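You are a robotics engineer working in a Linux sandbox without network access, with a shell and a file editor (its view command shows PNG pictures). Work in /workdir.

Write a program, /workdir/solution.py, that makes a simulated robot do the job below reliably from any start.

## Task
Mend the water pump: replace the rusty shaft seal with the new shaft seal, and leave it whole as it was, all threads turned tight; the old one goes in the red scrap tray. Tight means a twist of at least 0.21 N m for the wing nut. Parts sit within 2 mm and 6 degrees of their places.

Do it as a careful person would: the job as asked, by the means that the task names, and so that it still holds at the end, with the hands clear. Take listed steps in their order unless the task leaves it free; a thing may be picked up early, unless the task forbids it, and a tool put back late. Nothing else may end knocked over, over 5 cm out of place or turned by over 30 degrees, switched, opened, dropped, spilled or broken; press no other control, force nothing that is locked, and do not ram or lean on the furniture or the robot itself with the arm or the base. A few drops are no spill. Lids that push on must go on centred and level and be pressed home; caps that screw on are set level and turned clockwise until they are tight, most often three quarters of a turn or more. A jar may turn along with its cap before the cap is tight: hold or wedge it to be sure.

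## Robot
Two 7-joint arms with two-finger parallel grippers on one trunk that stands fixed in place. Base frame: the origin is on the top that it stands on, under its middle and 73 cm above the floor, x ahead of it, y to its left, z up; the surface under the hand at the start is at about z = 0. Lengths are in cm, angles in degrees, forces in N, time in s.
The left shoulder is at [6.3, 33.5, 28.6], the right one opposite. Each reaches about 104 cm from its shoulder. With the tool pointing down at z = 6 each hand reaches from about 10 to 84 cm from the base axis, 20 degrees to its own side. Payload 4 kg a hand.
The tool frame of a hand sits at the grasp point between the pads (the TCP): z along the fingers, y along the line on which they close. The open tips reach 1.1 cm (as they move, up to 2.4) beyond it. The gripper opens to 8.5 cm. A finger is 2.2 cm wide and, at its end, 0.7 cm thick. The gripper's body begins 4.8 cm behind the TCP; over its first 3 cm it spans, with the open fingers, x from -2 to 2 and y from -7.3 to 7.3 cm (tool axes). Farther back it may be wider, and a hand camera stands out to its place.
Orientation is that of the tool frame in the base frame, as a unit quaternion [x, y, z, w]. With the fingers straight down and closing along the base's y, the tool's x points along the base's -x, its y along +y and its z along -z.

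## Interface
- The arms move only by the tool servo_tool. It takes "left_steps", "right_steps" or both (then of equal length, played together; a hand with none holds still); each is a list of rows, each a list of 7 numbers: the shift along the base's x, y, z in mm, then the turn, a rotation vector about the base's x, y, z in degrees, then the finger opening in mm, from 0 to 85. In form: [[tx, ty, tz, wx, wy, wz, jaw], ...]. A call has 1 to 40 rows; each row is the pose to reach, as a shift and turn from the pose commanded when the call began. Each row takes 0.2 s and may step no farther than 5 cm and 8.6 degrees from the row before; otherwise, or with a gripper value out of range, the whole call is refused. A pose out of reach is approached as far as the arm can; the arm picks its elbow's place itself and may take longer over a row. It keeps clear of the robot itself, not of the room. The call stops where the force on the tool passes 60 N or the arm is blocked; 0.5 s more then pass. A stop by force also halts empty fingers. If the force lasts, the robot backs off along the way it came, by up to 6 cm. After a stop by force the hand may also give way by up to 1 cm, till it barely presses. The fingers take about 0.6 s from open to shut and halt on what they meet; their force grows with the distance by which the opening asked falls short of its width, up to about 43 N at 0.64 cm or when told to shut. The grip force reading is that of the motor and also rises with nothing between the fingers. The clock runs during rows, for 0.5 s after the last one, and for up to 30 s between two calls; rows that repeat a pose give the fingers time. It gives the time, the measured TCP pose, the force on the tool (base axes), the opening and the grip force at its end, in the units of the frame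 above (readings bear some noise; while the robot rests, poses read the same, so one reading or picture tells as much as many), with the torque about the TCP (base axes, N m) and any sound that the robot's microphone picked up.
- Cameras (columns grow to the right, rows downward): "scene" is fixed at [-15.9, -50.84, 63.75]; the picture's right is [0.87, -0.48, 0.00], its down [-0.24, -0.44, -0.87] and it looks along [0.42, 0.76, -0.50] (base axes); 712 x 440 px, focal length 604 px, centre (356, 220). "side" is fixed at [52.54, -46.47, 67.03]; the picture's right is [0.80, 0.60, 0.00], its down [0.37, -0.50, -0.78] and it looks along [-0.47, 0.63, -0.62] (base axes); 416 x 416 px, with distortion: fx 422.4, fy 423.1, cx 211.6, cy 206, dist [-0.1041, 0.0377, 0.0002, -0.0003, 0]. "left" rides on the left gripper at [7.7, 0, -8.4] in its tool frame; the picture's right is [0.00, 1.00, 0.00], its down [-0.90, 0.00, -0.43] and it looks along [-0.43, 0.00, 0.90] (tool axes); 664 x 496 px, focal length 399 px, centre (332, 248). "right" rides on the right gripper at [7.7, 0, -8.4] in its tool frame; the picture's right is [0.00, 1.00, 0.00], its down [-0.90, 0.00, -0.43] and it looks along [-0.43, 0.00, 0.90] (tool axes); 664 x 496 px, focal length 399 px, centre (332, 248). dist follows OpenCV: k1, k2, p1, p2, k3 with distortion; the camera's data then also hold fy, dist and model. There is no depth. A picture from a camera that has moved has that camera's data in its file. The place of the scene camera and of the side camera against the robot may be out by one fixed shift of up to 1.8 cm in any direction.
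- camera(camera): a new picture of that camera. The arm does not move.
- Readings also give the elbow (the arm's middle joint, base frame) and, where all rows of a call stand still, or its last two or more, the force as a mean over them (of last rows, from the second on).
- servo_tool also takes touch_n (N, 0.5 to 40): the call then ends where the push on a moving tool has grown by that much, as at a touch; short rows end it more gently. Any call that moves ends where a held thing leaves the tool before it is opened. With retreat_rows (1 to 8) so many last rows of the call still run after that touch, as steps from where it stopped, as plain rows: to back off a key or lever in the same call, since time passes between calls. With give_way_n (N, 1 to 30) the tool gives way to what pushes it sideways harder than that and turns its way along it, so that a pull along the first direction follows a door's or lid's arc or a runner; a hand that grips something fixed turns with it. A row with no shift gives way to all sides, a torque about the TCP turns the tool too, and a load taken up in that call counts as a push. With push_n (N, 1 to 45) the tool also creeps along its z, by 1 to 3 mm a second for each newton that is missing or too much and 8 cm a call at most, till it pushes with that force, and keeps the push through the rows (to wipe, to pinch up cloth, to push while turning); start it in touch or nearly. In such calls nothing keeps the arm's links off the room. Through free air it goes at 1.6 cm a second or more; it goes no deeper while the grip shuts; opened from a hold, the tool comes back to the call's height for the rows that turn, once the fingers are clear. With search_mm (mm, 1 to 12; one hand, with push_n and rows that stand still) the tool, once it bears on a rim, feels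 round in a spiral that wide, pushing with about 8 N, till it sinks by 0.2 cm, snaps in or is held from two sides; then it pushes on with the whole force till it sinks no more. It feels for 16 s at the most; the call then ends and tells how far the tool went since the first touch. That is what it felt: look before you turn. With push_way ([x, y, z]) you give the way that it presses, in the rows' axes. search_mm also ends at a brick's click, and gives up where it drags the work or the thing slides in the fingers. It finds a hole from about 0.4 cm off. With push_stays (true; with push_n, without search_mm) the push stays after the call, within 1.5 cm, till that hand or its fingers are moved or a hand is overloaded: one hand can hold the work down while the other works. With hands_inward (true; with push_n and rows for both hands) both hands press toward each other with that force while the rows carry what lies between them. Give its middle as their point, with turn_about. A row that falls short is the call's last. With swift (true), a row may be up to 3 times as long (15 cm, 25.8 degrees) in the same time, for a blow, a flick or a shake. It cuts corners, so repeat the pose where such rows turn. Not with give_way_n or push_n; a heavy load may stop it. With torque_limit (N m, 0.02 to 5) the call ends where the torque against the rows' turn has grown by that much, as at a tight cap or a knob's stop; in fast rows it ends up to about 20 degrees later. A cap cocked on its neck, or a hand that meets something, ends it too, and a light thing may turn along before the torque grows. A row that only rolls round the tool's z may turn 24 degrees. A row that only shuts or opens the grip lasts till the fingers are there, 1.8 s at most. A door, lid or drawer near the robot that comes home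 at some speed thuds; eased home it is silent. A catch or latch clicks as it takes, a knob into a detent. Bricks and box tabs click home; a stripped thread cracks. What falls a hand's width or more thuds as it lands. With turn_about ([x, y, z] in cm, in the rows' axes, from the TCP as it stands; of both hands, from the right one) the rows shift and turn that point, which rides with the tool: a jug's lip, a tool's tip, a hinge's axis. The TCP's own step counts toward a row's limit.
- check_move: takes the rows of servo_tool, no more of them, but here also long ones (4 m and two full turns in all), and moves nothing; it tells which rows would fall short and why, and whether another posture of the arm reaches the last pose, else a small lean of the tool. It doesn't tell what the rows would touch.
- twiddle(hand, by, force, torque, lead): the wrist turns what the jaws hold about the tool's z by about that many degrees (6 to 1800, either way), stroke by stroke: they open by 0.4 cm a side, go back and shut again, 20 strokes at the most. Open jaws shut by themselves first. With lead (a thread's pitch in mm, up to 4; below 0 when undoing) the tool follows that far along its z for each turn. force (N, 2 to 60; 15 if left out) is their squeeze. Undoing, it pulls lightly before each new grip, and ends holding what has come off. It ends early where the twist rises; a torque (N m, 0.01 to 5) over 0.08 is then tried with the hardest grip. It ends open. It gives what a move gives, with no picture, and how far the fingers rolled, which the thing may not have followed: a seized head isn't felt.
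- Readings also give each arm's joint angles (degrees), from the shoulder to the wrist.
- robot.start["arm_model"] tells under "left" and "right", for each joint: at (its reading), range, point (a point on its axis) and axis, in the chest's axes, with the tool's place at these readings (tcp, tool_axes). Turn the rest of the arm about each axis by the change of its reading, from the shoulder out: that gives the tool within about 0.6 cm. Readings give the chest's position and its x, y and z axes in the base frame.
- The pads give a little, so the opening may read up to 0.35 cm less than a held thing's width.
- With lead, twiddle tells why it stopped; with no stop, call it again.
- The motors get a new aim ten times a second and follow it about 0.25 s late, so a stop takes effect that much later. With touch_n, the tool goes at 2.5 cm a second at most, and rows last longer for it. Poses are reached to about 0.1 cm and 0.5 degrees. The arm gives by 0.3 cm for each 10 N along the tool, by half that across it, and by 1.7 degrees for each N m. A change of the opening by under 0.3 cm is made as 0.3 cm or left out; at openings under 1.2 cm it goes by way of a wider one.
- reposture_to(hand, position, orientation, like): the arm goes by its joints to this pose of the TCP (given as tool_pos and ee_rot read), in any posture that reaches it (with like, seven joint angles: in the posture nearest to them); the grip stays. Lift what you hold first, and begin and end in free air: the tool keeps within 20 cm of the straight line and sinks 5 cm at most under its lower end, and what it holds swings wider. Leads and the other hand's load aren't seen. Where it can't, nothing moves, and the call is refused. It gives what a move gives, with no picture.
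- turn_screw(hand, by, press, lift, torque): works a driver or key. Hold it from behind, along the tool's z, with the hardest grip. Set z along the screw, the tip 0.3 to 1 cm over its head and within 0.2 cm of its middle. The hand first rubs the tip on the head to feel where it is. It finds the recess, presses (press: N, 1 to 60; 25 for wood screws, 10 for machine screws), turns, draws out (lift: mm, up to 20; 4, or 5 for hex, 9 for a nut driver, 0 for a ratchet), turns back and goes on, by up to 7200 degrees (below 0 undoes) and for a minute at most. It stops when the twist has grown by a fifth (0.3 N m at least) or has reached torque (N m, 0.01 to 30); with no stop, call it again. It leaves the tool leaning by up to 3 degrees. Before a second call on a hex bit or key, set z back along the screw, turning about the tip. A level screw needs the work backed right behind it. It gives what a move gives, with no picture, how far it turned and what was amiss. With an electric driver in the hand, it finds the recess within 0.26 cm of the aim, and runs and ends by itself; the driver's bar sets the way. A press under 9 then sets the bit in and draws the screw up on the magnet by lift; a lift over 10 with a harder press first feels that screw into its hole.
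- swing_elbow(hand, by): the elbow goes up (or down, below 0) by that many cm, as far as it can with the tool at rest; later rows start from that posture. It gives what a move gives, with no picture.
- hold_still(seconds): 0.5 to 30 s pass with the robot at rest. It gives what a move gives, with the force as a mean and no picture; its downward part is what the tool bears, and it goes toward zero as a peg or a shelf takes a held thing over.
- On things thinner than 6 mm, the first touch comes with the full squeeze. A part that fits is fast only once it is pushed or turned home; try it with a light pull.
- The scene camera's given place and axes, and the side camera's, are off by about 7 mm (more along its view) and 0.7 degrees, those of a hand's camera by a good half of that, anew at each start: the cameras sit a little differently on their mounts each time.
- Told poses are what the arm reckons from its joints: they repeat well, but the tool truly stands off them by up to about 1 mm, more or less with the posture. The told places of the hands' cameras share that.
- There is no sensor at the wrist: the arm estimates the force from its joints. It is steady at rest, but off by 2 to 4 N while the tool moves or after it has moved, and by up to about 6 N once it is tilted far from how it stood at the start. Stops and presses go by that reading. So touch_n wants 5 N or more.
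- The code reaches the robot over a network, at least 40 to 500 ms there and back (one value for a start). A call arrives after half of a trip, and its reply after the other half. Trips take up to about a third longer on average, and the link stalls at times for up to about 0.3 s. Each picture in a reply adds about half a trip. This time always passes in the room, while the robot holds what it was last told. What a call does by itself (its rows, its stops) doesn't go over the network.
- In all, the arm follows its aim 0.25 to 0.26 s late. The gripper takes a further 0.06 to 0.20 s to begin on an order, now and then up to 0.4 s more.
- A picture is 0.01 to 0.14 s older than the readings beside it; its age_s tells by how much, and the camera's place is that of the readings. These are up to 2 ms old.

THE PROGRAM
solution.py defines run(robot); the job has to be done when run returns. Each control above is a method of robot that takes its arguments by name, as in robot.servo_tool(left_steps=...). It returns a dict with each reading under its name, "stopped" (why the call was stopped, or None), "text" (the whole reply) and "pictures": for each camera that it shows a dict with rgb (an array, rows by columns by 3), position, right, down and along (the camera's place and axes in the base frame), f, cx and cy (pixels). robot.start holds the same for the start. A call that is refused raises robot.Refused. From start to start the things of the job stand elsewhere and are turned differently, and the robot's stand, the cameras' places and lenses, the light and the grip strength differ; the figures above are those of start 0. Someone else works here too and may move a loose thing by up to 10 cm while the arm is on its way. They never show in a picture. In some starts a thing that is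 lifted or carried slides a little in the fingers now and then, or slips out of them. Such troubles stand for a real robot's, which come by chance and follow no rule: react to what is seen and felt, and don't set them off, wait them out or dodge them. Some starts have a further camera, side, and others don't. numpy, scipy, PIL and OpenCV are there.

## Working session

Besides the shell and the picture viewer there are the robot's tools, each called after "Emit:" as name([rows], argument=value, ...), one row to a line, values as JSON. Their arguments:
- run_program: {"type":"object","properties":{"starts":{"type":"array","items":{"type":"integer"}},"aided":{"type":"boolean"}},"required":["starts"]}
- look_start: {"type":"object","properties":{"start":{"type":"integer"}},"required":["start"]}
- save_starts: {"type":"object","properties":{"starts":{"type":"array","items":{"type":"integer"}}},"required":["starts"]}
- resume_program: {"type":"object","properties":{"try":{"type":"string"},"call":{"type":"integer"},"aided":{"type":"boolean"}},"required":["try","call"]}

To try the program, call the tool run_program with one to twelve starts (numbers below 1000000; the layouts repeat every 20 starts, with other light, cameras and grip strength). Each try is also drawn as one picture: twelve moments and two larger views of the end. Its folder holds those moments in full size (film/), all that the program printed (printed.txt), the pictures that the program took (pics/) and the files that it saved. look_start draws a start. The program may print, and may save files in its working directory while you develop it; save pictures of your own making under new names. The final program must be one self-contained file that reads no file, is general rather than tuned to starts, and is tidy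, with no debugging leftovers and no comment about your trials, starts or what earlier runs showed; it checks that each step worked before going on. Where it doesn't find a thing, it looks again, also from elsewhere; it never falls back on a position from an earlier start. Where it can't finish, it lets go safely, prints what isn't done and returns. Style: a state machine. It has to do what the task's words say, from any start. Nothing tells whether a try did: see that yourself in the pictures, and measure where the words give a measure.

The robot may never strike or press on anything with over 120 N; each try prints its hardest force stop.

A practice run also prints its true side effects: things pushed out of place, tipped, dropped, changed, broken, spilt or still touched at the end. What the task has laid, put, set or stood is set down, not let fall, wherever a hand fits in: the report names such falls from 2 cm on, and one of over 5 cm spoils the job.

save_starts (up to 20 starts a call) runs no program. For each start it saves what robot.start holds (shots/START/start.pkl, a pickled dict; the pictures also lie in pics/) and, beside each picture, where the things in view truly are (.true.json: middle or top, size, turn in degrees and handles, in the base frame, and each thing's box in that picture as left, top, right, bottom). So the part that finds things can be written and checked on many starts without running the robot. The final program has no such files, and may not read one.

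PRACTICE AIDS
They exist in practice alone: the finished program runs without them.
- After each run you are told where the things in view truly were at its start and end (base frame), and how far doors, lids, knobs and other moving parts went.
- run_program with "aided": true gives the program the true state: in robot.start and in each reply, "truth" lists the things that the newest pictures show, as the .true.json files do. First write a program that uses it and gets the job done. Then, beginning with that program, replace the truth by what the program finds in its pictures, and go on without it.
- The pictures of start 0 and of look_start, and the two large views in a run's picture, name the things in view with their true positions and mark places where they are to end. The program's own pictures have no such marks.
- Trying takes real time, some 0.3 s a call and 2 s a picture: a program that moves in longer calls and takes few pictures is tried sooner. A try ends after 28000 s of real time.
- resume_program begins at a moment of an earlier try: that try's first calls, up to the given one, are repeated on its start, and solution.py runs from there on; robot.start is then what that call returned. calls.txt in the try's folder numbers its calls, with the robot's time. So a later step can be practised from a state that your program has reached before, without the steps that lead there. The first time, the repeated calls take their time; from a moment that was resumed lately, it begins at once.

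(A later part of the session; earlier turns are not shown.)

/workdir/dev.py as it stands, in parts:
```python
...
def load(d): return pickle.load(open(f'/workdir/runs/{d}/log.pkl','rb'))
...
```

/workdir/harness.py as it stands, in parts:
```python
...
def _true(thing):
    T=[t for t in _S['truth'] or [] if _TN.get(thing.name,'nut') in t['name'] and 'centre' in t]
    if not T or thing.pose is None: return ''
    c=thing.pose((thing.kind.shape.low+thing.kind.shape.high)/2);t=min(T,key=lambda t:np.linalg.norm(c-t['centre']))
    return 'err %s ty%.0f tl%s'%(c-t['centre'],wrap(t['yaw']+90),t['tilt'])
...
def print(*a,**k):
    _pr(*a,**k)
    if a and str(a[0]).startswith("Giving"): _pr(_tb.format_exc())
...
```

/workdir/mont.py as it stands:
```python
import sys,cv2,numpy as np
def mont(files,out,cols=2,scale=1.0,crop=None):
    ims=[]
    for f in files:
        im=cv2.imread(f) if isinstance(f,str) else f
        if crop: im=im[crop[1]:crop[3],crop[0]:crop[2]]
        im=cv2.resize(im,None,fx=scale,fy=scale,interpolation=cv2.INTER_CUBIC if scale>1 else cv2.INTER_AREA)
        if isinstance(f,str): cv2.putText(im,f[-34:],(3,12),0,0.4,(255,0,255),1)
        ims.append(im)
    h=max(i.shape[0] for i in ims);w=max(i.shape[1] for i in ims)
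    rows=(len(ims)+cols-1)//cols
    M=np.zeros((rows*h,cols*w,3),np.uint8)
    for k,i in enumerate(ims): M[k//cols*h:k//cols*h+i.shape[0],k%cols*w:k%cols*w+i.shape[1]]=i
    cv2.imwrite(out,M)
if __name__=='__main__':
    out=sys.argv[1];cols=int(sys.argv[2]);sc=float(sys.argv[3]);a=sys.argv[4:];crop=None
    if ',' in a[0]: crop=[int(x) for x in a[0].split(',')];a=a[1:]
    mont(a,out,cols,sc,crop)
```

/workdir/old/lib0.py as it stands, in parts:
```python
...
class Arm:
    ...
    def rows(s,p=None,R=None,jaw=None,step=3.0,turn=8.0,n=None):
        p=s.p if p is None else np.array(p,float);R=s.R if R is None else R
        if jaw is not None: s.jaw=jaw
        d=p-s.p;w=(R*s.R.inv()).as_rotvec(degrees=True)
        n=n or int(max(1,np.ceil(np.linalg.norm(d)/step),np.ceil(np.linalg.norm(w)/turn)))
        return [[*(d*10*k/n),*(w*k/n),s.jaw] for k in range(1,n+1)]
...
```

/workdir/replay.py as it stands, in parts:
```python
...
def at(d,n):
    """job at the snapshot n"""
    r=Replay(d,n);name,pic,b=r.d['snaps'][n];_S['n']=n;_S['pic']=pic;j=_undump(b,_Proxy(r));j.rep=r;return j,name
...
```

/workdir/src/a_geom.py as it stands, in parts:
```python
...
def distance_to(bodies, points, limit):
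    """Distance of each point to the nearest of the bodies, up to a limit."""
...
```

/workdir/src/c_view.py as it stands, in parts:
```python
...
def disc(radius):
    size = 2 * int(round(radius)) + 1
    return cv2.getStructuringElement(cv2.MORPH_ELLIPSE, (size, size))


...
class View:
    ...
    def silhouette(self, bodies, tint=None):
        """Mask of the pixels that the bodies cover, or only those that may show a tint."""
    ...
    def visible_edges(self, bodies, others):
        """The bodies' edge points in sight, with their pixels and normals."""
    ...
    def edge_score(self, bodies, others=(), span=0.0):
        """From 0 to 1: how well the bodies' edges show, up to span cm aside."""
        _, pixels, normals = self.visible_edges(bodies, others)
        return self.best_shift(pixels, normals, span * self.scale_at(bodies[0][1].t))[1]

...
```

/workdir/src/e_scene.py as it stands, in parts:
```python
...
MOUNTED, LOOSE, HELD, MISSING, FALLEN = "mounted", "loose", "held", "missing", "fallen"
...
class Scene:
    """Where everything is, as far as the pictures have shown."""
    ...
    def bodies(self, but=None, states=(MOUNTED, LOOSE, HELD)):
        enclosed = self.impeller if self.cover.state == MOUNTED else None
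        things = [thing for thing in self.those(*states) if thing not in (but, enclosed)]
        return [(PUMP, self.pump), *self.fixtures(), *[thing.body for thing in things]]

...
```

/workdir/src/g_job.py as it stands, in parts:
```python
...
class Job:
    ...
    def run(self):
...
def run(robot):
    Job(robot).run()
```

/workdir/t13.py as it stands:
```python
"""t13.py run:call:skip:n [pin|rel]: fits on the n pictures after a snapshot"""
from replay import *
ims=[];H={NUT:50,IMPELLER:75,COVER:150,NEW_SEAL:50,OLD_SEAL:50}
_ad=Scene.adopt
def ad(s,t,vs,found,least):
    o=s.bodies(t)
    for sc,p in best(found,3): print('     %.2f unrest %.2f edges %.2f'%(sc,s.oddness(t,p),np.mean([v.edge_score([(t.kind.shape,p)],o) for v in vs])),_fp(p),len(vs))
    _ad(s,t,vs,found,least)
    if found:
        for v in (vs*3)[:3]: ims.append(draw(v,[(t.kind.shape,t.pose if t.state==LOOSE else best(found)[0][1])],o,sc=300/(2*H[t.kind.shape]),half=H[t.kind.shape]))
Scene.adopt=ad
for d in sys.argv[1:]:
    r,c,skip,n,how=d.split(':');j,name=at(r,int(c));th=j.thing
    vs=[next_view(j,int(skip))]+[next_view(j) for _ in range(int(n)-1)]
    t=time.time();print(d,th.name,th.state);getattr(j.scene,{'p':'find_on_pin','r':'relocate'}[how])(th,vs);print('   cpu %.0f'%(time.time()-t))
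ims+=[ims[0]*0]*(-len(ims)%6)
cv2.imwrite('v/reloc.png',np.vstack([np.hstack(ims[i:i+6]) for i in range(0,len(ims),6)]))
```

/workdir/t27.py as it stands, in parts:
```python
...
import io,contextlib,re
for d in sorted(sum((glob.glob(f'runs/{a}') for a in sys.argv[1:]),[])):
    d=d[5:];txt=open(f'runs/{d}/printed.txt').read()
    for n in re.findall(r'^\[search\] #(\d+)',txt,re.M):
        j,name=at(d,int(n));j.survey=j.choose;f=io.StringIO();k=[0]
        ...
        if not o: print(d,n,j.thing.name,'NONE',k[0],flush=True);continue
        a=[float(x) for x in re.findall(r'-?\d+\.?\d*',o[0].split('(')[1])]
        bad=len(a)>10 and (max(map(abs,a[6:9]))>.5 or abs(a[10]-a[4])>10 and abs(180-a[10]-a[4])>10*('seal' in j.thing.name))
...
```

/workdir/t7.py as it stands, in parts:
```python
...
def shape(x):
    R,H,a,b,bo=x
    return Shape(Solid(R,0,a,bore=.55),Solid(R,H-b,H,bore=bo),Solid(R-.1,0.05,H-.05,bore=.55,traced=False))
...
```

```bash
cd /workdir && grep -n -B8 -A40 -m1 '^\[search\] #443' runs/028_start30/printed.txt | grep -v '\[choose\|\[scan' | cut -c1-170; python3 t13.py 028_start30:443:0:3:p; grep -n 'search\] #160' -A12 runs/027_start19/printed.txt | cut -c1-150
```

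```text
241-[plan] #431 t1120 cpu379 left impeller bench (19.24 -11.11 16.16 y-150.0 l165.0) w8.48
242-[approach] #431 t1120 cpu379 left impeller bench (19.24 -11.11 16.16 y-150.0 l165.0) w8.48
243-   pic86 inspect impeller (29.00 -6.96 12.16 y-0.1 l0.0) s0.68 err [-0.    0.04 -0.09] ty0 tl0
244-[take] #435 t1156 cpu382 left impeller bench (28.98 -6.94 20.56 y-90.0 l180.0) w3.53
245-   >> #439 servo_tool stopped in row 6 (left hand): the held thing left the tool; the commanded pose is now the measured one
246-take: the left hand has lost what it held
247-[recover] #439 t1167 cpu382 left impeller bench (29.08 -6.97 17.26 y-89.8 l179.8) w0.00
249:[search] #443 t1171 cpu383 left impeller bench (29.13 -6.97 22.30 y-89.8 l179.8) w1.28
255-   pic90 relocate impeller loose (28.95 -6.93 12.48 y-167.7 l177.9) s0.82 err [-0.01  0.09 -1.67] ty1 tl0
257-[plan] #452 t1184 cpu401 left impeller bench (32.86 -9.15 31.86 y150.0 l180.0) w8.48
258-[approach] #452 t1184 cpu410 left impeller bench (32.86 -9.15 31.86 y150.0 l180.0) w8.48
259-[take] #457 t1219 cpu412 left impeller bench (29.07 -6.32 18.47 y-100.2 l130.0) w7.08
260-[find_hold] #462 t1229 cpu412 left impeller bench (29.07 -6.32 19.62 y-100.2 l130.0) w5.65
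261-   pic92 hold Unknown (29.02 -6.93 18.69 y-167.6 l177.8) slid 0 0 0 0 0 0 misfit0.08 err [ 0.05 -0.02 -1.66] ty3 tl2
262-[carry] #463 t1229 cpu422 left impeller bench (29.07 -6.32 19.62 y-100.2 l130.0) w5.65
263-[check_spot] #468 t1252 cpu423 left impeller bench (26.98 -29.62 7.71 y54.7 l114.3) w5.65
264-   pic93 hold True (26.61 -30.07 7.37 y103.3 l64.3) slid [-0.36  0.05 -0.48] [ 3.99 -1.05 -0.41] s0.45 err [-0.55 -0.69  0.58] ty-65 tl117
265-[set_down] #469 t1252 cpu426 left impeller bench (26.98 -29.62 7.71 y54.7 l114.3) w5.65
266-   feel short 0.83 at z 2.88 [1.1, 2.6, 4.5]
268-[search] #473 t1262 cpu428 left impeller bench (27.01 -29.69 7.97 y54.9 l114.3) w6.95
274-   pic97 relocate impeller loose (27.49 -28.82 1.87 y-16.4 l179.7) s0.92 err [-0.    0.08 -0.08] ty-52 tl180
276-[plan] #486 t1289 cpu456 left impeller bench (30.36 -32.22 17.86 y150.0 l180.0) w8.53
277-[approach] #486 t1289 cpu464 left impeller bench (30.36 -32.22 17.86 y150.0 l180.0) w8.53
278-[take] #490 t1327 cpu465 left impeller bench (27.88 -28.34 7.86 y-128.9 l130.0) w7.12
279-[find_hold] #494 t1334 cpu465 left impeller bench (27.88 -28.30 5.04 y-130.6 l130.0) w5.67
280-   pic99 hold Unknown (27.48 -28.77 4.04 y-18.0 l179.7) slid 0 0 0 0 0 0 misfit0.06 err [-0.02  0.03 -0.01] ty-52 tl180
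281-[carry] #495 t1334 cpu466 left impeller bench (27.88 -28.30 5.04 y-130.6 l130.0) w5.67
282-[check_spot] #502 t1358 cpu467 left impeller bench (24.50 -30.23 7.69 y152.8 l113.2) w5.65
283-   pic100 hold True (25.47 -30.80 7.40 y28.2 l63.0) slid [-0.11 -0.01 -0.01] [ 6.43  0.12 -1.16] s0.61 err [-0.04  0.09 -0.07] ty88 tl64
284-[set_down] #503 t1358 cpu468 left impeller bench (24.50 -30.23 7.69 y152.8 l113.2) w5.65
285-   feel short 0.65 at z 2.63 [1.5, 5.8, 2.4]
287-[search] #507 t1367 cpu470 left impeller bench (24.50 -30.21 7.64 y152.9 l113.0) w6.95
028_start30:443:0:3:p impeller fallen
     0.82 unrest 0.12 edges 0.68 (28.95 -6.93 12.48 y-167.7 l177.9) 3
     0.82 unrest 0.12 edges 0.69 (28.95 -6.93 12.49 y157.0 l177.9) 3
     0.82 unrest 0.12 edges 0.68 (28.96 -6.93 12.50 y-159.5 l177.9) 3
   cpu 23
62:[search] #160 t499 cpu54 left cover bench (39.18 14.44 24.30 y174.8 l179.7) w1.28
63-[scan] #160 t499 cpu54 left cover bench (39.18 14.44 24.30 y174.8 l179.7) w1.28
64-   pic22 review scrap tray loose -> loose (21.35 21.34 -0.00 y111.6 l0.0) s0.69 err [ 0.05 -0.06 -0.  ] ty23 tl0
65-[choose] #163 t504 cpu55 left cover bench (39.05 14.51 20.41 y165.0 l165.0) w8.52
66-[scan] #163 t504 cpu55 left cover bench (39.05 14.51 20.41 y165.0 l165.0) w8.52
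67-[choose] #167 t512 cpu56 left cover bench (41.42 22.75 18.16 y-105.0 l165.0) w8.52
68-[scan] #167 t512 cpu56 left cover bench (41.42 22.75 18.16 y-105.0 l165.0) w8.52
69-   pic24 review second wing nut loose -> missing (18.97 0.61 0.00 y-86.1 l0.0) s0.01 err [-0.03  0.01 -0.05] ty-81 tl0
70-   pic26 review second wing nut missing -> loose (18.97 0.62 -0.00 y99.0 l0.0) s0.71 err [-0.03  0.02 -0.05] ty-81 tl0
71-   pic26 relocate cover loose (22.07 6.42 5.93 y22.8 l152.6) s0.69 err [ 0.01  0.01 -0.18] ty28 tl152
72-[choose] #177 t532 cpu108 left cover bench (30.03 4.91 19.31 y165.0 l165.0) w8.52
73-[plan] #177 t532 cpu108 left cover bench (30.03 4.91 19.31 y165.0 l165.0) w8.52
74-[approach] #177 t532 cpu136 left cover open (30.03 4.91 19.31 y165.0 l165.0) w8.52
```

View /workdir/v/reloc.png

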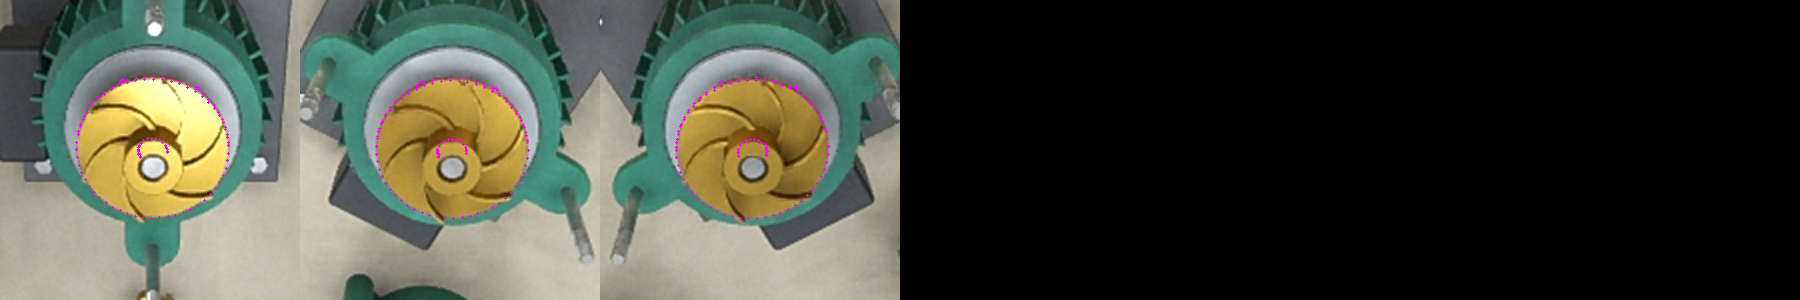

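```bash
cd /workdir && cat harness.py | cut -c1-220; sed -n 95,192p src/a_geom.py
```

```text
# ======== dev harness (not part of the final program)
import pickle as _pk, time as _tm, traceback as _tb, base64 as _b64, zlib as _zl, io as _io
np.set_printoptions(suppress=True,precision=2,linewidth=200)
CFG=dict(stop=None,snap=None,hook=None)
_S=dict(n=0,t=0,log=[],snaps={},truth=None,pic=0,last=None)
def _fp(p): return 'None' if p is None else '(%.2f %.2f %.2f y%.1f l%.1f)'%(*p.t,wrap(p.yaw),p.lean)
class _Proxy:
    def __init__(s,robot): s._r=robot;s.start=robot.start;s.Refused=robot.Refused
    def __getattr__(s,name):
        def call(**k):
            _S['n']+=1
            try: r=getattr(s._r,name)(**k)
            except s.Refused as e:
                _S['log'].append((name,k,str(e)));print('   !! refused',name,str(e)[:300]);raise
            q={a:b for a,b in r.items() if a!='pictures'};q['pictures']={c:{a:b for a,b in p.items() if a!='rgb'} for c,p in (r.get('pictures') or {}).items()}
            _S['log'].append((name,k,q));_S['t']=r.get('t',_S['t'])
            if name=='camera': _S['truth']=r.get('truth');_S['pic']+=1
            else:
                ex=[l for l in r['text'].split('\n') if l and not l.startswith(('t:','left_','right_','chest')) and 'allow a turn' not in l and 'changed by as much as was asked' not in l]
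                if ex: print('   >> #%d'%_S['n'],name,' | '.join(ex)[:330])
            return r
        return call
class _P(_pk.Pickler):
    def persistent_id(s,o):
        if isinstance(o,_Proxy): return ('robot',)
        if isinstance(o,View): return ('none',)
        if isinstance(o,Kind): return ('kind',[k for k,v in KINDS.items() if v is o][0])
        if isinstance(o,type) and globals().get(o.__name__) is o and o.__name__!='Counter': return ('cls',o.__name__)
        if isinstance(o,np.ndarray) and o.ndim==3: return ('none',)
def _dump(job):
    f=_io.BytesIO();_P(f).dump(job);return _zl.compress(f.getvalue())
def _undump(b,robot):
    class U(_pk.Unpickler):
        def persistent_load(s,i): return {'robot':lambda:robot,'none':lambda:None,'kind':lambda:KINDS[i[1]],'cls':lambda:globals()[i[1]]}[i[0]]()
    job=U(_io.BytesIO(_zl.decompress(b))).load();job.overviews=[];job.views=[];job.__dict__.setdefault("tour",[]);job.__dict__.setdefault("examined",[]);[a.__dict__.setdefault("trail",[]) for a in job.arms];return job
_TN={'cover':'cover','impeller':'impeller','rusty seal':'rusty','new seal':'new shaft','scrap tray':'tray'}
def _true(thing):
    T=[t for t in _S['truth'] or [] if _TN.get(thing.name,'nut') in t['name'] and 'centre' in t]
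    if not T or thing.pose is None: return ''
    c=thing.pose((thing.kind.shape.low+thing.kind.shape.high)/2);t=min(T,key=lambda t:np.linalg.norm(c-t['centre']))
    return 'err %s ty%.0f tl%s'%(c-t['centre'],wrap(t['yaw']+90),t['tilt'])
def _wrap(cls,name,before=None,after=None):
    f=getattr(cls,name)
    def g(*a,**k):
        m=before(*a,**k) if before else None
        r=f(*a,**k)
        if after: after(r,m,*a,**k)
        return r
    g.__name__=name;setattr(cls,name,g)
class _Stop(BaseException): pass
def _state(name):
    def before(job):
        print('[%s] #%d t%.0f cpu%.0f'%(name,_S['n'],_S['t'],_tm.process_time()),job.arm.side,job.thing and job.thing.name,job.target,_fp(job.arm.pose),'w%.2f'%job.arm.width)
        _S['snaps'].setdefault(_S['n'],(name,_S['pic'],_dump(job)))
        if CFG['stop'] and CFG['stop'](name,job): raise _Stop()
    _wrap(Job,name,before)
import inspect as _in
_pr=print
def print(*a,**k):
    _pr(*a,**k)
    if a and str(a[0]).startswith("Giving"): _pr(_tb.format_exc())
for _n in STATES: _state(_n)
def _rv(shown,m,scene,view,*a):
    for t,(st,p) in zip(scene.things,m):
        if t.state!=st or (p is not None and np.linalg.norm(p.t-t.pose.t)>.25): print('   pic%d review'%(_S['pic']-1),t.name,st,'->',t.state,_fp(t.pose),'s%.2f'%view.score(t.kind,t.pose,scene.bodies(t)),_true(t))
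_wrap(Scene,'review',lambda s,*a:[(t.state,t.pose) for t in s.things],_rv)
_wrap(Scene,'inspect',None,lambda r,m,s,v,t:print('   pic%d inspect'%(_S['pic']-1),t.name,_fp(t.pose),'s%.2f'%v.score(t.kind,t.pose,s.bodies(t)),_true(t)))
_wrap(Job,'check_hold',lambda j,v:v.tool@j.grasp.inverse(),lambda r,m,j,v:print('   pic%d hold'%(_S['pic']-1),r,_fp(j.thing.pose),'slid',(j.thing.middle-m(j.thing.kind.middle))@v.tool.R,spin_of(j.thing.pose.R@m.R.T)@v.to
def _fh(r,m,j):
    t=j.thing;t.pose=j.arm.measured@j.grasp.inverse();print('   pic%d hold'%(_S['pic']-1),'Found' if (j.grasp.t!=m).any() else 'Unknown',_fp(t.pose),'slid 0 0 0 0 0 0 misfit%.2f'%misfit(t.kind,j.grasp),_true(t))
_wrap(Job,'find_hold',lambda j:j.grasp.t,_fh)
_wrap(Scene,'adopt',None,lambda r,m,s,t,vs,f,l:(l<SURE or t.state==LOOSE) and print('   pic%d relocate'%(_S['pic']-1),t.name,t.state,*([_fp(t.pose),'s%.2f'%np.mean([v.score(t.kind,t.pose,s.bodies(t)) for v in vs]),_true(
_wrap(Job,'calibrate',None,lambda r,m,j:print('   calibrated',j.arm.side,_fp(j.scene.pump),j.arm.lens.error.t,spin_of(j.arm.lens.error.R),'leaflet',_fp(j.scene.leaflet)))
_wrap(Arm,'feel',None,lambda r,m,a,z,f:r>.01 and print('   feel short %.2f at z %.2f'%(r,a.pose.t[2]),a.reading('contact_force')))
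_wrap(Job,'drive',None,lambda r,m,j,a,**k:(j.arm.squeeze>2.5 or abs(r)>1) and print('   drive %.0f left %.0f g%.1f'%(a,r,j.arm.squeeze),j.arm.reading('torque')[2],j.arm.reading('contact_force')))
def run(robot):
    robot=_Proxy(robot)
    try:
        if CFG['snap']:
            name,_,b=_pk.loads(_b64.b64decode(CFG['snap']));job=_undump(b,robot);state=getattr(job,name)
        else: job=Job(robot);state=None
        if CFG['hook']: state=CFG['hook'](job) or state
        if state: job.survey=state
        job.run()
    except _Stop: print('dev stop')
    except Exception: print(_tb.format_exc())
    finally:
        if not CFG.get('offline'):
            _pk.dump(dict(start={k:v for k,v in robot.start.items() if k!='pictures'},log=_S['log'],snaps=_S['snaps']),open('log.pkl','wb'));print('\n'*2000)
    @property
    def lean(self):
        return float(np.degrees(np.arccos(np.clip(self.R[2, 2], -1, 1))))


def upright(x, y, z=0.0, yaw=0.0):
    return Pose((x, y, z), turn("z", yaw))


class Solid:
    """A circle (given by its radius) or an anticlockwise convex polygon,
    drawn out along the z axis of its frame from low to high."""

    def __init__(self, section, low, high, frame=None, bore=0.0, tint=None, traced=True):
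        self.section, self.low, self.high, self.bore = section, low, high, bore
        self.frame = frame or Pose()
        self.tint, self.traced = tint, traced
        self.radius = section if np.isscalar(section) else None
        if self.radius:
            rims = [self._circle(r) for r in (self.radius, bore) if r]
            outline = rims[0][0]
        else:
            outline = np.array(section, float)
            sides = np.roll(outline, -1, 0) - outline
            self.normals = unit(sides[:, ::-1] * [1, -1])
            self.offsets = (self.normals * outline).sum(1)
            rims = [self._line(*pair) for pair in zip(outline, sides)]
        points, tangents = (np.vstack(column) for column in zip(*rims))
        self.corners = self.frame(self._at_both_ends(outline))
        self.points = self.frame(self._at_both_ends(points))
        self.tangents = np.tile(tangents, (2, 1)) @ self.frame.R[:, :2].T

    @staticmethod
    def _circle(radius):
        a = np.linspace(0, 2 * np.pi, int(10 + 20 * radius ** 0.8), endpoint=False)
        return radius * np.c_[np.cos(a), np.sin(a)], np.c_[-np.sin(a), np.cos(a)]

    @staticmethod
    def _line(start, side):
        n = int(1 + 5 * np.sqrt(np.linalg.norm(side)))
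        return start + np.outer((np.arange(n) + 0.5) / n, side), np.tile(unit(side), (n, 1))

    def _at_both_ends(self, flat):
        return np.vstack([np.c_[flat, np.full(len(flat), z)] for z in (self.low, self.high)])

    def moved(self, pose):
        return Solid(self.section, self.low, self.high, pose @ self.frame,
                     self.bore, self.tint, self.traced)

    def distance(self, points):
        """Roughly the distance to the surface; below zero inside."""
        p = self.frame.local(points)
        if self.radius:
            r = np.hypot(p[..., 0], p[..., 1])
            side = np.maximum(r - self.radius, self.bore - r) if self.bore else r - self.radius
        else:
            side = (p[..., :2] @ self.normals.T - self.offsets).max(-1)
        end = np.maximum(self.low - p[..., 2], p[..., 2] - self.high)
        outside = np.hypot(np.maximum(side, 0), np.maximum(end, 0))
        return outside + np.minimum(np.maximum(side, end), 0)


class Shape:
    """A thing made of solids. A body is a shape together with its pose."""

    def __init__(self, *solids):
        self.solids = solids
        traced = [s for s in solids if s.traced] or solids
        self.points = np.vstack([s.points for s in traced])
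        self.tangents = np.vstack([s.tangents for s in traced])
        self.corners = np.vstack([s.corners for s in solids])
        self.low, self.high = self.corners.min(0), self.corners.max(0)


def box(x0, x1, y0, y1):
    return [(x0, y0), (x1, y0), (x1, y1), (x0, y1)]


def bar(start, end, width):
    """The rectangle of that width along a line."""
    start, end = np.array(start), np.array(end)
    side = unit(end - start)[::-1] * [1, -1] * width / 2
    return [start + side, end + side, end - side, start - side]


def distance_to(bodies, points, limit):
    """Distance of each point to the nearest of the bodies, up to a limit."""
    nearest = np.full(points.shape[:-1], float(limit))
    for shape, pose in bodies:
        p = pose.local(points)
        within = (p > shape.low - limit) & (p < shape.high + limit)
        close = within[..., 0] & within[..., 1] & within[..., 2]
        if close.any():
            p = p[close]
            nearest[close] = np.min([nearest[close]] + [s.distance(p) for s in shape.solids], 0)
    return nearest
```

```bash
cd /workdir && cat > t32.py <<'EOF'
"""collects all candidates of the logged searches with features and truth -> /tmp/cand_*.pkl"""
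from replay import *
import io,contextlib,re
out=[];cur=[None]
def clutter(v,kind,pose,others,r):
    inside=v.silhouette([(kind.shape,pose)])*v.field;plain=inside.copy()
    px=v.visible_edges([(kind.shape,pose)],())[1].round().astype(int);plain[px[:,1],px[:,0]]=0
    plain=cv2.erode(plain,disc(r))
    g=np.linalg.norm(v.grain,axis=-1)
    return (g*plain).sum()/(inside.sum()+1),((g>.6)*plain).sum()/(inside.sum()+1)
_ad=Scene.adopt
def ad(s,t,vs,found,least):
    o=s.bodies(t);rows=[];old=t.pose;k=t.kind
    for sc,p in found:
        if sc<.35: continue
        t.pose=p;tr=_true(t);a=[float(x) for x in re.findall(r'-?\d+\.?\d*',tr)]
        pts=p(k.shape.points);d=np.minimum(pts[:,2],distance_to(o,pts,5))
        rows.append(dict(sc=sc,pose=_fp(p),lean=p.lean,yaw=p.yaw,tr=a,gap=d.min(),sunk=(d<-.05).mean(),edges=np.mean([v.edge_score([(k.shape,p)],o) for v in vs]),
            n=np.mean([len(v.visible_edges([(k.shape,p)],o)[0]) for v in vs]),N=len(pts),cl=np.mean([clutter(v,k,p,o,4) for v in vs],0)))
    t.pose=old;out.append((cur[0],t.name,k.period,least,rows));_ad(s,t,vs,found,least)
Scene.adopt=ad
for d in sorted(sum((glob.glob(f'runs/{a}') for a in sys.argv[2:]),[])):
    d=d[5:];txt=open(f'runs/{d}/printed.txt').read()
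    for n in re.findall(r'^\[search\] #(\d+)',txt,re.M):
        j,name=at(d,int(n));j.survey=j.choose;f=io.StringIO();k=[0];cur[0]=d+':'+n
        def stop(s,j):
            k[0]+=s=='scan';return s in('plan','recover','undo','give_up') or k[0]>4 or j.thing.state==LOOSE
        CFG['stop']=stop
        with contextlib.redirect_stdout(f):
            try: j.run()
            except _Stop: pass
        if 'Traceback' in f.getvalue(): print(f.getvalue()[-800:])
    pickle.dump(out,open('/tmp/cand_%s.pkl'%sys.argv[1],'wb'))
EOF
python3 t32.py a '028_start[1-3]*' & python3 t32.py b '028_start[4-9]*' '027_*'; wait
```

```text
Shell command timed out.
Tool interaction exceeded 880.0 seconds.
```

```bash

```

```text
(no output)
```

```bash
cd /workdir; ps aux | grep t32 | head; ls -la /tmp/cand_*
```

```text
agent    10919  0.0  0.0   4320  2640 ?        S    13:22   0:00 grep t32
-rw-r--r-- 1 agent agent 34133 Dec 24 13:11 /tmp/cand_a.pkl
```

```bash
cd /workdir && free -m; (setsid nohup python3 t32.py a '028_start[1-3]*' > /tmp/o_a 2>&1 &); (setsid nohup python3 t32.py b '028_start[4-9]*' '027_*' > /tmp/o_b 2>&1 &) ; sleep 120; free -m; top -bn1 | head -12; ls -la /tmp/cand_*
```

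```text
               total        used        free      shared  buff/cache   available
Mem:            3984         285        3789          13          66        3699
Swap:              0           0           0
               total        used        free      shared  buff/cache   available
Mem:            3984         285        3789          13          66        3699
Swap:              0           0           0
top - 13:24:32 up 12:10,  0 users,  load average: 0.64, 3.52, 3.89
Tasks: 79 total, 1 running, 78 sleep, 0 d-sleep, 0 stopped, 0 zombie
%Cpu(s):  2.5 us,  0.0 sy,  0.0 ni, 97.5 id,  0.0 wa,  0.0 hi,  0.0 si,  0.0 st 
MiB Mem :   3984.7 total,   3789.8 free,    285.4 used,     67.0 buff/cache     
MiB Swap:      0.0 total,      0.0 free,      0.0 used.   3699.3 avail Mem 

  PID USER      PR  NI    VIRT    RES    SHR S  %CPU  %MEM     TIME+ COMMAND
    1 root      10 -10   65108  12928  10036 S   0.0   0.3   4:05.35 process_a+
    2 root      20   0       0      0      0 S   0.0   0.0   0:00.02 kthreadd
    3 root      20   0       0      0      0 S   0.0   0.0   0:00.00 pool_work+
    4 root       0 -20       0      0      0 I   0.0   0.0   0:00.00 kworker/R+
    5 root       0 -20       0      0      0 I   0.0   0.0   0:00.00 kworker/R+
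-rw-r--r-- 1 agent agent 34133 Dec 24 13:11 /tmp/cand_a.pkl
```

```bash
cd /workdir && tail -5 /tmp/o_a /tmp/o_b; dmesg 2>/dev/null | tail -3; ls -la runs/028_start4/log.pkl runs/028_start11/log.pkl; df -h /workdir | tail -1
```

```text
-rw-r--r-- 1 agent agent 5416329 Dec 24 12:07 runs/028_start11/log.pkl
-rw-r--r-- 1 agent agent 8839309 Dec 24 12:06 runs/028_start4/log.pkl
/dev/vda        252G  6.7G   75G   9% /tail: option used in invalid context -- 5
```

```bash
cd /workdir && cat /tmp/o_a /tmp/o_b | tail; timeout 100 /usr/bin/time -v python3 t32.py c 028_start9 2>&1 | grep -i 'maximum res\|elapsed\|error\|signal\|File' ; echo rc $?
```

```text
bash: line 12: setsid: command not found
bash: line 12: setsid: command not found
timeout: failed to run command ‘/usr/bin/time’: No such file or directory
rc 0
```

```bash
cd /workdir && sed -i "s/^        if 'Traceback'/        del j;_S['log'].clear();_S['snaps'].clear();import gc;gc.collect()\n        if 'Traceback'/" t32.py && (ulimit -v 2600000; python3 t32.py a '028_start[1-3]*' > /tmp/o_a 2>&1 &); (ulimit -v 2600000; python3 t32.py b '028_start[4-9]*' '027_*' > /tmp/o_b 2>&1 &) ; sleep 200; free -m; ls -la /tmp/cand_*; cat /tmp/o_a /tmp/o_b | tail
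```

```text
               total        used        free      shared  buff/cache   available
Mem:            3984         632        3244          13         331        3351
Swap:              0           0           0
-rw-r--r-- 1 agent agent 34133 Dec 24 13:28 /tmp/cand_a.pkl
```

```bash
cd /workdir && ls runs/029_start210/film runs/029_start206/film; ls runs/029_start210/pics | tr '\n' ' '; cat pv.py
```

```text
runs/029_start206/film:
00_0s.png
01_55s.png
02_100s.png
03_172s.png
04_246s.png
05_346s.png
06_480s.png
07_672s.png
08_874s.png
09_1104s.png
10_1293s.png
11_1445s.png

runs/029_start210/film:
00_0s.png
01_42s.png
02_87s.png
03_122s.png
04_175s.png
05_245s.png
06_342s.png
07_477s.png
08_669s.png
09_787s.png
10_923s.png
11_1072s.png
000_left.json 000_left.png 000_right.json 000_right.png 000_scene.json 000_scene.png 000_side.json 000_side.png 004_left.json 004_left.png 005_right.json 005_right.png 012_left.json 012_left.png 016_left.json 016_left.png 020_left.json 020_left.png 024_left.json 024_left.png 032_left.json 032_left.png 080_left.json 080_left.png 086_left.json 086_left.png 099_left.json 099_left.png 103_left.json 103_left.png 108_left.json 108_left.png 150_left.json 150_left.png 155_left.json 155_left.png 165_left.json 165_left.png 169_left.json 169_left.png 173_left.json 173_left.png 182_left.json 182_left.png 187_left.json 187_left.png 191_left.json 191_left.png 201_left.json 201_left.png 205_left.json 205_left.png 211_left.json 211_left.png 220_left.json 220_left.png 225_left.json 225_left.png 230_left.json 230_left.png 237_left.json 237_left.png 244_left.json 244_left.png 248_left.json 248_left.png 257_left.json 257_left.png 262_left.json 262_left.png 265_left.json 265_left.png 268_left.json 268_left.png 273_left.json 273_left.png 280_left.json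 280_left.png 285_left.json 285_left.png 291_left.json 291_left.png 298_left.json 298_left.png 303_left.json 303_left.png 309_left.json 309_left.png 316_left.json 316_left.png 321_left.json 321_left.png 324_left.json 324_left.png 334_left.json 334_left.png 339_left.json 339_left.png 366_left.json 366_left.png 373_left.json 373_left.png 414_left.json 414_left.png 419_left.json 419_left.png 425_left.json 425_left.png 430_left.json 430_left.png 436_left.json 436_left.png 446_left.json 446_left.png 451_left.json 451_left.png 478_left.json 478_left.png 485_left.json 485_left.png 519_left.json 519_left.png 523_left.json 523_left.png 544_left.json 544_left.png """pv.py run cols scale pic...: montage of the program's pictures by their number"""
import sys,glob,os
from mont import mont
F=[f for f in sorted(glob.glob(f'runs/{sys.argv[1]}/pics/*.png'),key=lambda f:int(os.path.basename(f).split('_')[0])) if '/000_' not in f]
mont([F[int(i)] for i in sys.argv[4:]],'v/m.png',int(sys.argv[2]),float(sys.argv[3]))
```

```bash
cd /workdir && python3 - <<'EOF'
import cv2,numpy as np
ims=[cv2.resize(cv2.imread(f'runs/029_start210/pics/{n}_left.png')[150:400,207:457],None,fx=1.1,fy=1.1) for n in (436,446,451,478,485,519,544)]
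cv2.imwrite('v/m.png',np.hstack(ims))
EOF
awk '$1>=425' runs/029_start210/calls.txt | awk '{printf "%s:%s:%s ",$1,$2,substr($4,1,3)}'; echo; free -m; ls -la /tmp/cand*
```

```text
425:983.0:cam 426:985.2:ser 427:986.9:rep 428:990.4:ser 429:991.9:rep 430:995.1:ser 431:996.9:rep 432:997.0:cam 433:998.9:ser 434:999.7:ser 435:1001.5:ser 436:1002.9:ser 437:1003.9:ser 438:1004.9:ser 439:1005.9:ser 440:1006.9:ser 441:1007.9:ser 442:1009.0:ser 443:1010.0:ser 444:1011.0:ser 445:1012.0:ser 446:1013.0:ser 447:1013.8:ser 448:1018.2:ser 449:1019.6:ser 450:1020.6:ser 451:1021.6:ser 452:1022.6:ser 453:1023.7:ser 454:1024.7:ser 455:1026.3:ser 456:1027.4:hol 457:1028.5:hol 458:1029.6:hol 459:1031.0:ser 460:1032.1:hol 461:1033.2:hol 462:1034.3:hol 463:1035.3:ser 464:1036.5:ser 465:1036.6:cam 466:1038.8:ser 467:1040.7:rep 468:1041.8:ser 469:1041.8:cam 470:1043.8:ser 471:1044.6:ser 472:1046.4:ser 473:1047.8:ser 474:1049.5:ser 475:1050.3:ser 476:1051.1:ser 477:1051.9:ser 478:1052.7:ser 479:1053.5:ser 480:1054.9:ser 481:1056.0:hol 482:1057.0:hol 483:1058.2:hol 484:1059.5:ser 485:1060.7:hol 486:1061.8:hol 487:1062.8:hol 488:1063.8:ser 489:1065.0:ser 490:1065.1:cam 491:1069.3:ser 492:1072.4:ser 
               total        used        free      shared  buff/cache   available
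Mem:            3984         727        3141          13         338        3256
Swap:              0           0           0
-rw-r--r-- 1 agent agent 34133 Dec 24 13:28 /tmp/cand_a.pkl
```

View /workdir/v/m.png

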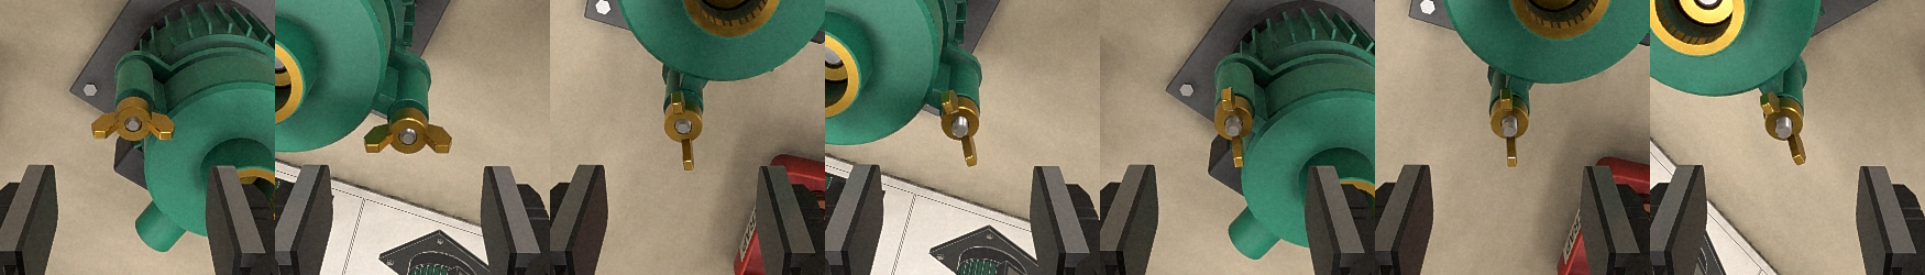

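```bash
sleep 560; free -m | head -2; ls -la /tmp/cand*; cat /tmp/o_a /tmp/o_b | tail -5
```

```text
               total        used        free      shared  buff/cache   available
Mem:            3984         682        3057          13         468        3301
-rw-r--r-- 1 agent agent 114533 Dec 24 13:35 /tmp/cand_a.pkl
-rw-r--r-- 1 agent agent 117250 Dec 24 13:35 /tmp/cand_b.pkl
```

```bash
cd /workdir && cat > t33.py <<'EOF'
import pickle,glob,numpy as np,sys
D=sum((pickle.load(open(f,'rb')) for f in glob.glob('/tmp/cand_*.pkl')),[])
def good(r,name,per):
    a=r['tr']
    if len(a)<5: return None
    lean=abs(a[4]-r['lean'])<12 or 'seal' in name and abs(180-a[4]-r['lean'])<12
    yaw=not per or r['lean']>30 or abs((a[3]-r['yaw']+per/2)%per-per/2)<10
    return max(map(abs,a[:3]))<.6 and lean and yaw
def odd(r): return np.clip((abs(r['gap'])-.35)/4,0,.2)
F={'old':lambda r:r['sc']-odd(r)-.04*(r['lean']>150),'new':lambda r:r['sc']-odd(r)-.12*(r['lean']>150),
 'cl0':lambda r:r['sc']-odd(r)-r['cl'][0],'cl1':lambda r:r['sc']-odd(r)-r['cl'][1],'cl0x1.5':lambda r:r['sc']-odd(r)-1.5*r['cl'][0],'cl1x2':lambda r:r['sc']-odd(r)-2*r['cl'][1],
 'cl0+sunk':lambda r:r['sc']-odd(r)-r['cl'][0]-r['sunk']*.3}
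fm=lambda r:'%s s%.2f e%.2f gap%.2f sunk%.2f cl%.2f/%.2f n%d'%(r['pose'],r['sc'],r['edges'],r['gap'],r['sunk'],*r['cl'],r['n'])
for key,f in F.items():
    M=[]
    for w,name,per,least,rows in D:
        G=[r for r in rows if good(r,name,per)];B=[r for r in rows if good(r,name,per)==False]
        if G and B:
            g=max(G,key=f);b=max(B,key=f);M.append((f(g)-f(b),w,name,fm(g),fm(b)))
    M.sort();print(key,len(M),np.round([m[0] for m in M[:14]],2))
    if key in sys.argv[1:]:
        for m in M[:8]: print('   %.2f %s %s\n      G %s\n      B %s'%m)
for kind in('nut','cover','impeller','seal'):
    c=[(max(G,key=F['cl0'])) for w,name,per,least,rows in D if kind in name for G in [[r for r in rows if good(r,name,per)]] if G]
    if c: print(kind,len(c),'clutter',np.percentile([r['cl'][0] for r in c],[0,50,100]).round(2),np.percentile([r['cl'][1] for r in c],[0,50,100]).round(2),'score',np.percentile([r['sc'] for r in c],[0,50,100]).round(2))
EOF
python3 t33.py cl0
```

```text
old 41 [-0.    0.04  0.05  0.06  0.06  0.06  0.07  0.07  0.08  0.09  0.1   0.11
  0.11  0.12]
new 41 [-0.    0.04  0.05  0.06  0.06  0.06  0.07  0.07  0.08  0.09  0.1   0.11
  0.11  0.12]
cl0 41 [-0.01  0.04  0.06  0.06  0.06  0.07  0.07  0.07  0.08  0.08  0.09  0.1
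  0.11  0.13]
   -0.01 028_start13:268 cover
      G (35.12 0.49 0.02 y37.5 l0.2) s0.65 e0.65 gap-0.46 sunk0.02 cl0.14/0.07 n382
      B (35.12 0.50 0.02 y-60.6 l0.3) s0.65 e0.60 gap-0.43 sunk0.01 cl0.14/0.08 n405
   0.04 027_start0:127 second wing nut
      G (32.43 -18.37 0.04 y-78.6 l1.0) s0.72 e0.51 gap0.03 sunk0.00 cl0.00/0.00 n127
      B (32.62 -18.39 0.11 y-77.9 l12.1) s0.68 e0.48 gap-0.04 sunk0.00 cl0.00/0.00 n118
   0.06 027_start10:306 new seal
      G (29.21 8.29 -0.05 y0.1 l0.3) s0.86 e0.89 gap-0.06 sunk0.23 cl0.07/0.07 n77
      B (29.56 8.42 -0.19 y-162.3 l14.1) s0.81 e0.78 gap-0.50 sunk0.38 cl0.03/0.03 n80
   0.06 028_start1:406 second wing nut
      G (29.14 3.27 0.03 y-101.1 l0.5) s0.74 e0.56 gap0.02 sunk0.00 cl0.00/0.00 n120
      B (29.35 3.20 0.13 y-101.8 l12.3) s0.68 e0.48 gap-0.03 sunk0.00 cl0.00/0.00 n118
   0.06 027_start15:485 cover
      G (11.67 -17.34 0.03 y-32.5 l0.4) s0.68 e0.64 gap-0.00 sunk0.00 cl0.15/0.08 n409
      B (11.67 -17.34 0.03 y58.6 l0.4) s0.63 e0.60 gap0.00 sunk0.00 cl0.15/0.09 n414
   0.07 027_start0:309 impeller
      G (33.92 -12.01 0.95 y24.5 l19.0) s0.72 e0.46 gap-1.67 sunk0.24 cl0.07/0.04 n317
      B (33.61 -12.34 1.40 y-163.9 l39.0) s0.49 e0.14 gap-0.48 sunk0.06 cl0.08/0.07 n404
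   0.07 027_start0:398 impeller
      G (33.91 -12.00 0.99 y-155.7 l19.5) s0.70 e0.43 gap-1.63 sunk0.23 cl0.07/0.04 n303
      B (33.36 -12.29 1.47 y-166.6 l36.7) s0.45 e0.11 gap-0.26 sunk0.03 cl0.08/0.08 n401
   0.07 027_start15:276 second wing nut
      G (28.19 -5.02 0.71 y-71.9 l90.2) s0.74 e0.59 gap-0.05 sunk0.00 cl0.04/0.04 n116
      B (28.25 -4.96 1.07 y-71.0 l103.9) s0.67 e0.51 gap0.07 sunk0.00 cl0.05/0.04 n114
cl1 41 [-0.    0.04  0.05  0.06  0.06  0.07  0.07  0.08  0.08  0.09  0.09  0.1
  0.11  0.13]
cl0x1.5 41 [-0.03 -0.01  0.02  0.04  0.04  0.06  0.06  0.07  0.07  0.07  0.08  0.1
  0.1   0.11]
cl1x2 41 [-0.16 -0.04  0.    0.02  0.03  0.04  0.04  0.06  0.07  0.08  0.1   0.11
  0.12  0.12]
cl0+sunk 41 [-0.01  0.    0.01  0.04  0.06  0.06  0.07  0.07  0.09  0.1   0.1   0.1
  0.1   0.12]
nut 15 clutter [0.   0.   0.06] [0.   0.   0.05] score [0.68 0.74 0.79]
cover 3 clutter [0.13 0.14 0.15] [0.07 0.08 0.08] score [0.65 0.68 0.84]
impeller 9 clutter [0.04 0.04 0.07] [0.01 0.02 0.04] score [0.7  0.72 0.74]
seal 15 clutter [0.   0.05 0.3 ] [0.   0.04 0.32] score [0.7  0.82 0.89]
```

```bash
sleep 570; ls -la /tmp/cand*; pgrep -fa t32
```

```text
-rw-r--r-- 1 agent agent 205654 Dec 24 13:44 /tmp/cand_a.pkl
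-rw-r--r-- 1 agent agent 234290 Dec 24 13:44 /tmp/cand_b.pkl
```

```bash
sleep 570; ls -la /tmp/cand*; pgrep -fa t32
```

```text
-rw-r--r-- 1 agent agent 393001 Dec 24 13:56 /tmp/cand_a.pkl
-rw-r--r-- 1 agent agent 401534 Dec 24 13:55 /tmp/cand_b.pkl
```

```bash
sleep 500; ls -la /tmp/cand*; pgrep -fa t32; cd /workdir; python3 t33.py old | cut -c1-150
```

```text
-rw-r--r-- 1 agent agent 393001 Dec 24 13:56 /tmp/cand_a.pkl
-rw-r--r-- 1 agent agent 530810 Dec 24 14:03 /tmp/cand_b.pkl
old 148 [-0.07 -0.06 -0.02 -0.    0.01  0.01  0.02  0.02  0.02  0.03  0.03  0.04
  0.04  0.04]
   -0.07 028_start30:443 impeller
      G (28.96 -6.93 12.13 y0.9 l0.3) s0.71 e0.48 gap-0.02 sunk0.00 cl0.04/0.01 n452
      B (28.95 -6.93 12.48 y-167.7 l177.9) s0.82 e0.68 gap-0.19 sunk0.09 cl0.31/0.25 n110
   -0.06 028_start30:443 impeller
      G (28.96 -6.93 12.13 y121.0 l0.3) s0.72 e0.50 gap-0.01 sunk0.00 cl0.04/0.01 n452
      B (28.96 -6.93 12.47 y-20.3 l178.1) s0.82 e0.67 gap-0.19 sunk0.09 cl0.30/0.25 n110
   -0.02 028_start4:368 impeller
      G (23.97 -7.02 12.20 y4.5 l0.5) s0.72 e0.50 gap-0.01 sunk0.00 cl0.05/0.02 n451
      B (23.91 -7.00 12.39 y-156.6 l179.2) s0.79 e0.64 gap-0.21 sunk0.12 cl0.35/0.29 n106
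   -0.00 028_start13:268 cover
      G (35.12 0.49 0.02 y37.5 l0.2) s0.65 e0.65 gap-0.46 sunk0.02 cl0.14/0.07 n382
      B (35.12 0.50 0.02 y-60.6 l0.3) s0.65 e0.60 gap-0.43 sunk0.01 cl0.14/0.08 n405
   0.01 027_start5:788 first wing nut
      G (26.10 -13.07 14.06 y7.4 l3.5) s0.60 e0.52 gap-0.17 sunk0.24 cl0.00/0.00 n76
      B (26.23 -12.97 14.22 y17.7 l15.1) s0.60 e0.43 gap-0.37 sunk0.14 cl0.00/0.00 n85
   0.01 027_start7:435 first wing nut
      G (19.55 -21.83 14.60 y15.7 l10.7) s0.54 e0.35 gap-0.09 sunk0.01 cl0.00/0.00 n117
      B (19.67 -21.45 15.05 y138.4 l170.6) s0.59 e0.51 gap-0.40 sunk0.19 cl0.00/0.00 n83
   0.02 028_start38:412 first wing nut
      G (18.86 -26.21 -0.01 y-154.0 l5.8) s0.69 e0.48 gap-0.08 sunk0.04 cl0.00/0.00 n128
      B (18.74 -25.94 0.10 y27.5 l12.7) s0.68 e0.46 gap-0.07 sunk0.02 cl0.00/0.00 n127
   0.02 027_start2:205 second wing nut
      G (28.83 0.48 0.01 y23.6 l1.5) s0.68 e0.51 gap-0.01 sunk0.00 cl0.00/0.00 n119
      B (28.75 0.67 0.13 y21.3 l12.6) s0.66 e0.47 gap-0.03 sunk0.00 cl0.00/0.00 n115
new 148 [-0.   -0.    0.01  0.01  0.02  0.02  0.02  0.03  0.03  0.04  0.04  0.04
  0.05  0.05]
cl0 148 [-0.03 -0.01  0.01  0.02  0.02  0.02  0.03  0.03  0.04  0.04  0.04  0.05
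  0.05  0.05]
cl1 148 [-0.03 -0.    0.01  0.02  0.02  0.03  0.03  0.03  0.03  0.03  0.04  0.05
  0.05  0.05]
cl0x1.5 148 [-0.06 -0.03 -0.03 -0.01  0.01  0.01  0.02  0.02  0.02  0.02  0.02  0.02
  0.02  0.03]
cl1x2 148 [-0.18 -0.16 -0.13 -0.08 -0.04 -0.03  0.    0.    0.01  0.02  0.02  0.02
  0.02  0.02]
cl0+sunk 148 [-0.01  0.    0.01  0.01  0.02  0.02  0.02  0.02  0.03  0.03  0.04  0.04
  0.04  0.05]
nut 68 clutter [0.   0.   0.09] [0.   0.   0.09] score [0.54 0.74 0.79]
cover 24 clutter [0.11 0.14 0.23] [0.05 0.07 0.17] score [0.65 0.82 0.89]
impeller 28 clutter [0.   0.04 0.08] [0.   0.02 0.04] score [0.6  0.72 0.92]
seal 30 clutter [0.   0.04 0.3 ] [0.   0.03 0.32] score [0.66 0.83 0.9 ]
```

```bash
cd /workdir; cat >> t33.py <<'EOF'
if 'pin' in sys.argv:
  for w,name,per,least,rows in D:
    if least>.5 and rows:
        r=max([r for r in rows if r['lean']<90] or rows,key=F['new'])
        if F['new'](r)>.45: print(w,name,good(r,name,per),'%.2f'%F['new'](r),fm(r))
  for w,name,per,least,rows in D:
    if w in('028_start30:443',):
        print(least,len(rows));[print('    ','%.2f'%F['new'](r),fm(r)) for r in sorted(rows,key=F['new'])[::-1][:2]+[r for r in rows if 140<r['lean']<150]]
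EOF
python3 t33.py pin | tail -32 | cut -c1-150
```

```text
old 148 [-0.07 -0.06 -0.02 -0.    0.01  0.01  0.02  0.02  0.02  0.03  0.03  0.04
  0.04  0.04]
new 148 [-0.   -0.    0.01  0.01  0.02  0.02  0.02  0.03  0.03  0.04  0.04  0.04
  0.05  0.05]
cl0 148 [-0.03 -0.01  0.01  0.02  0.02  0.02  0.03  0.03  0.04  0.04  0.04  0.05
  0.05  0.05]
cl1 148 [-0.03 -0.    0.01  0.02  0.02  0.03  0.03  0.03  0.03  0.03  0.04  0.05
  0.05  0.05]
cl0x1.5 148 [-0.06 -0.03 -0.03 -0.01  0.01  0.01  0.02  0.02  0.02  0.02  0.02  0.02
  0.02  0.03]
cl1x2 148 [-0.18 -0.16 -0.13 -0.08 -0.04 -0.03  0.    0.    0.01  0.02  0.02  0.02
  0.02  0.02]
cl0+sunk 148 [-0.01  0.    0.01  0.01  0.02  0.02  0.02  0.02  0.03  0.03  0.04  0.04
  0.04  0.05]
nut 68 clutter [0.   0.   0.09] [0.   0.   0.09] score [0.54 0.74 0.79]
cover 24 clutter [0.11 0.14 0.23] [0.05 0.07 0.17] score [0.65 0.82 0.89]
impeller 28 clutter [0.   0.04 0.08] [0.   0.02 0.04] score [0.6  0.72 0.92]
seal 30 clutter [0.   0.04 0.3 ] [0.   0.03 0.32] score [0.66 0.83 0.9 ]
028_start1:73 first wing nut True 0.68 (23.95 -12.65 14.69 y79.9 l1.7) s0.68 e0.54 gap-0.04 sunk0.00 cl0.00/0.00 n120
028_start30:443 impeller True 0.71 (28.96 -6.93 12.13 y0.9 l0.3) s0.71 e0.48 gap-0.02 sunk0.00 cl0.04/0.01 n452
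027_start3:260 new seal True 0.78 (29.04 -2.03 10.64 y-2.4 l2.7) s0.78 e0.66 gap-0.12 sunk0.29 cl0.00/0.00 n51
027_start7:347 cover True 0.82 (19.07 -16.97 10.37 y-0.1 l0.1) s0.82 e0.80 gap-0.08 sunk0.16 cl0.11/0.06 n381
027_start7:367 cover True 0.79 (19.11 -17.07 10.55 y-0.1 l0.2) s0.79 e0.77 gap-0.05 sunk0.00 cl0.11/0.06 n402
027_start7:435 first wing nut True 0.54 (19.55 -21.83 14.60 y15.7 l10.7) s0.54 e0.35 gap-0.09 sunk0.01 cl0.00/0.00 n117
028_start4:368 impeller True 0.72 (23.97 -7.02 12.20 y4.5 l0.5) s0.72 e0.50 gap-0.01 sunk0.00 cl0.05/0.02 n451
0.58 12
     0.71 (28.96 -6.93 12.13 y0.9 l0.3) s0.71 e0.48 gap-0.02 sunk0.00 cl0.04/0.01 n452
     0.71 (28.96 -6.93 12.13 y0.9 l0.3) s0.71 e0.48 gap-0.02 sunk0.00 cl0.04/0.01 n452
0.47 31
     0.72 (29.00 -6.90 11.84 y-142.7 l145.8) s0.75 e0.56 gap-0.47 sunk0.31 cl0.34/0.28 n78
     0.72 (28.96 -6.93 12.13 y121.0 l0.3) s0.72 e0.50 gap-0.01 sunk0.00 cl0.04/0.01 n452
     0.72 (29.00 -6.90 11.84 y-142.7 l145.8) s0.75 e0.56 gap-0.47 sunk0.31 cl0.34/0.28 n78
```

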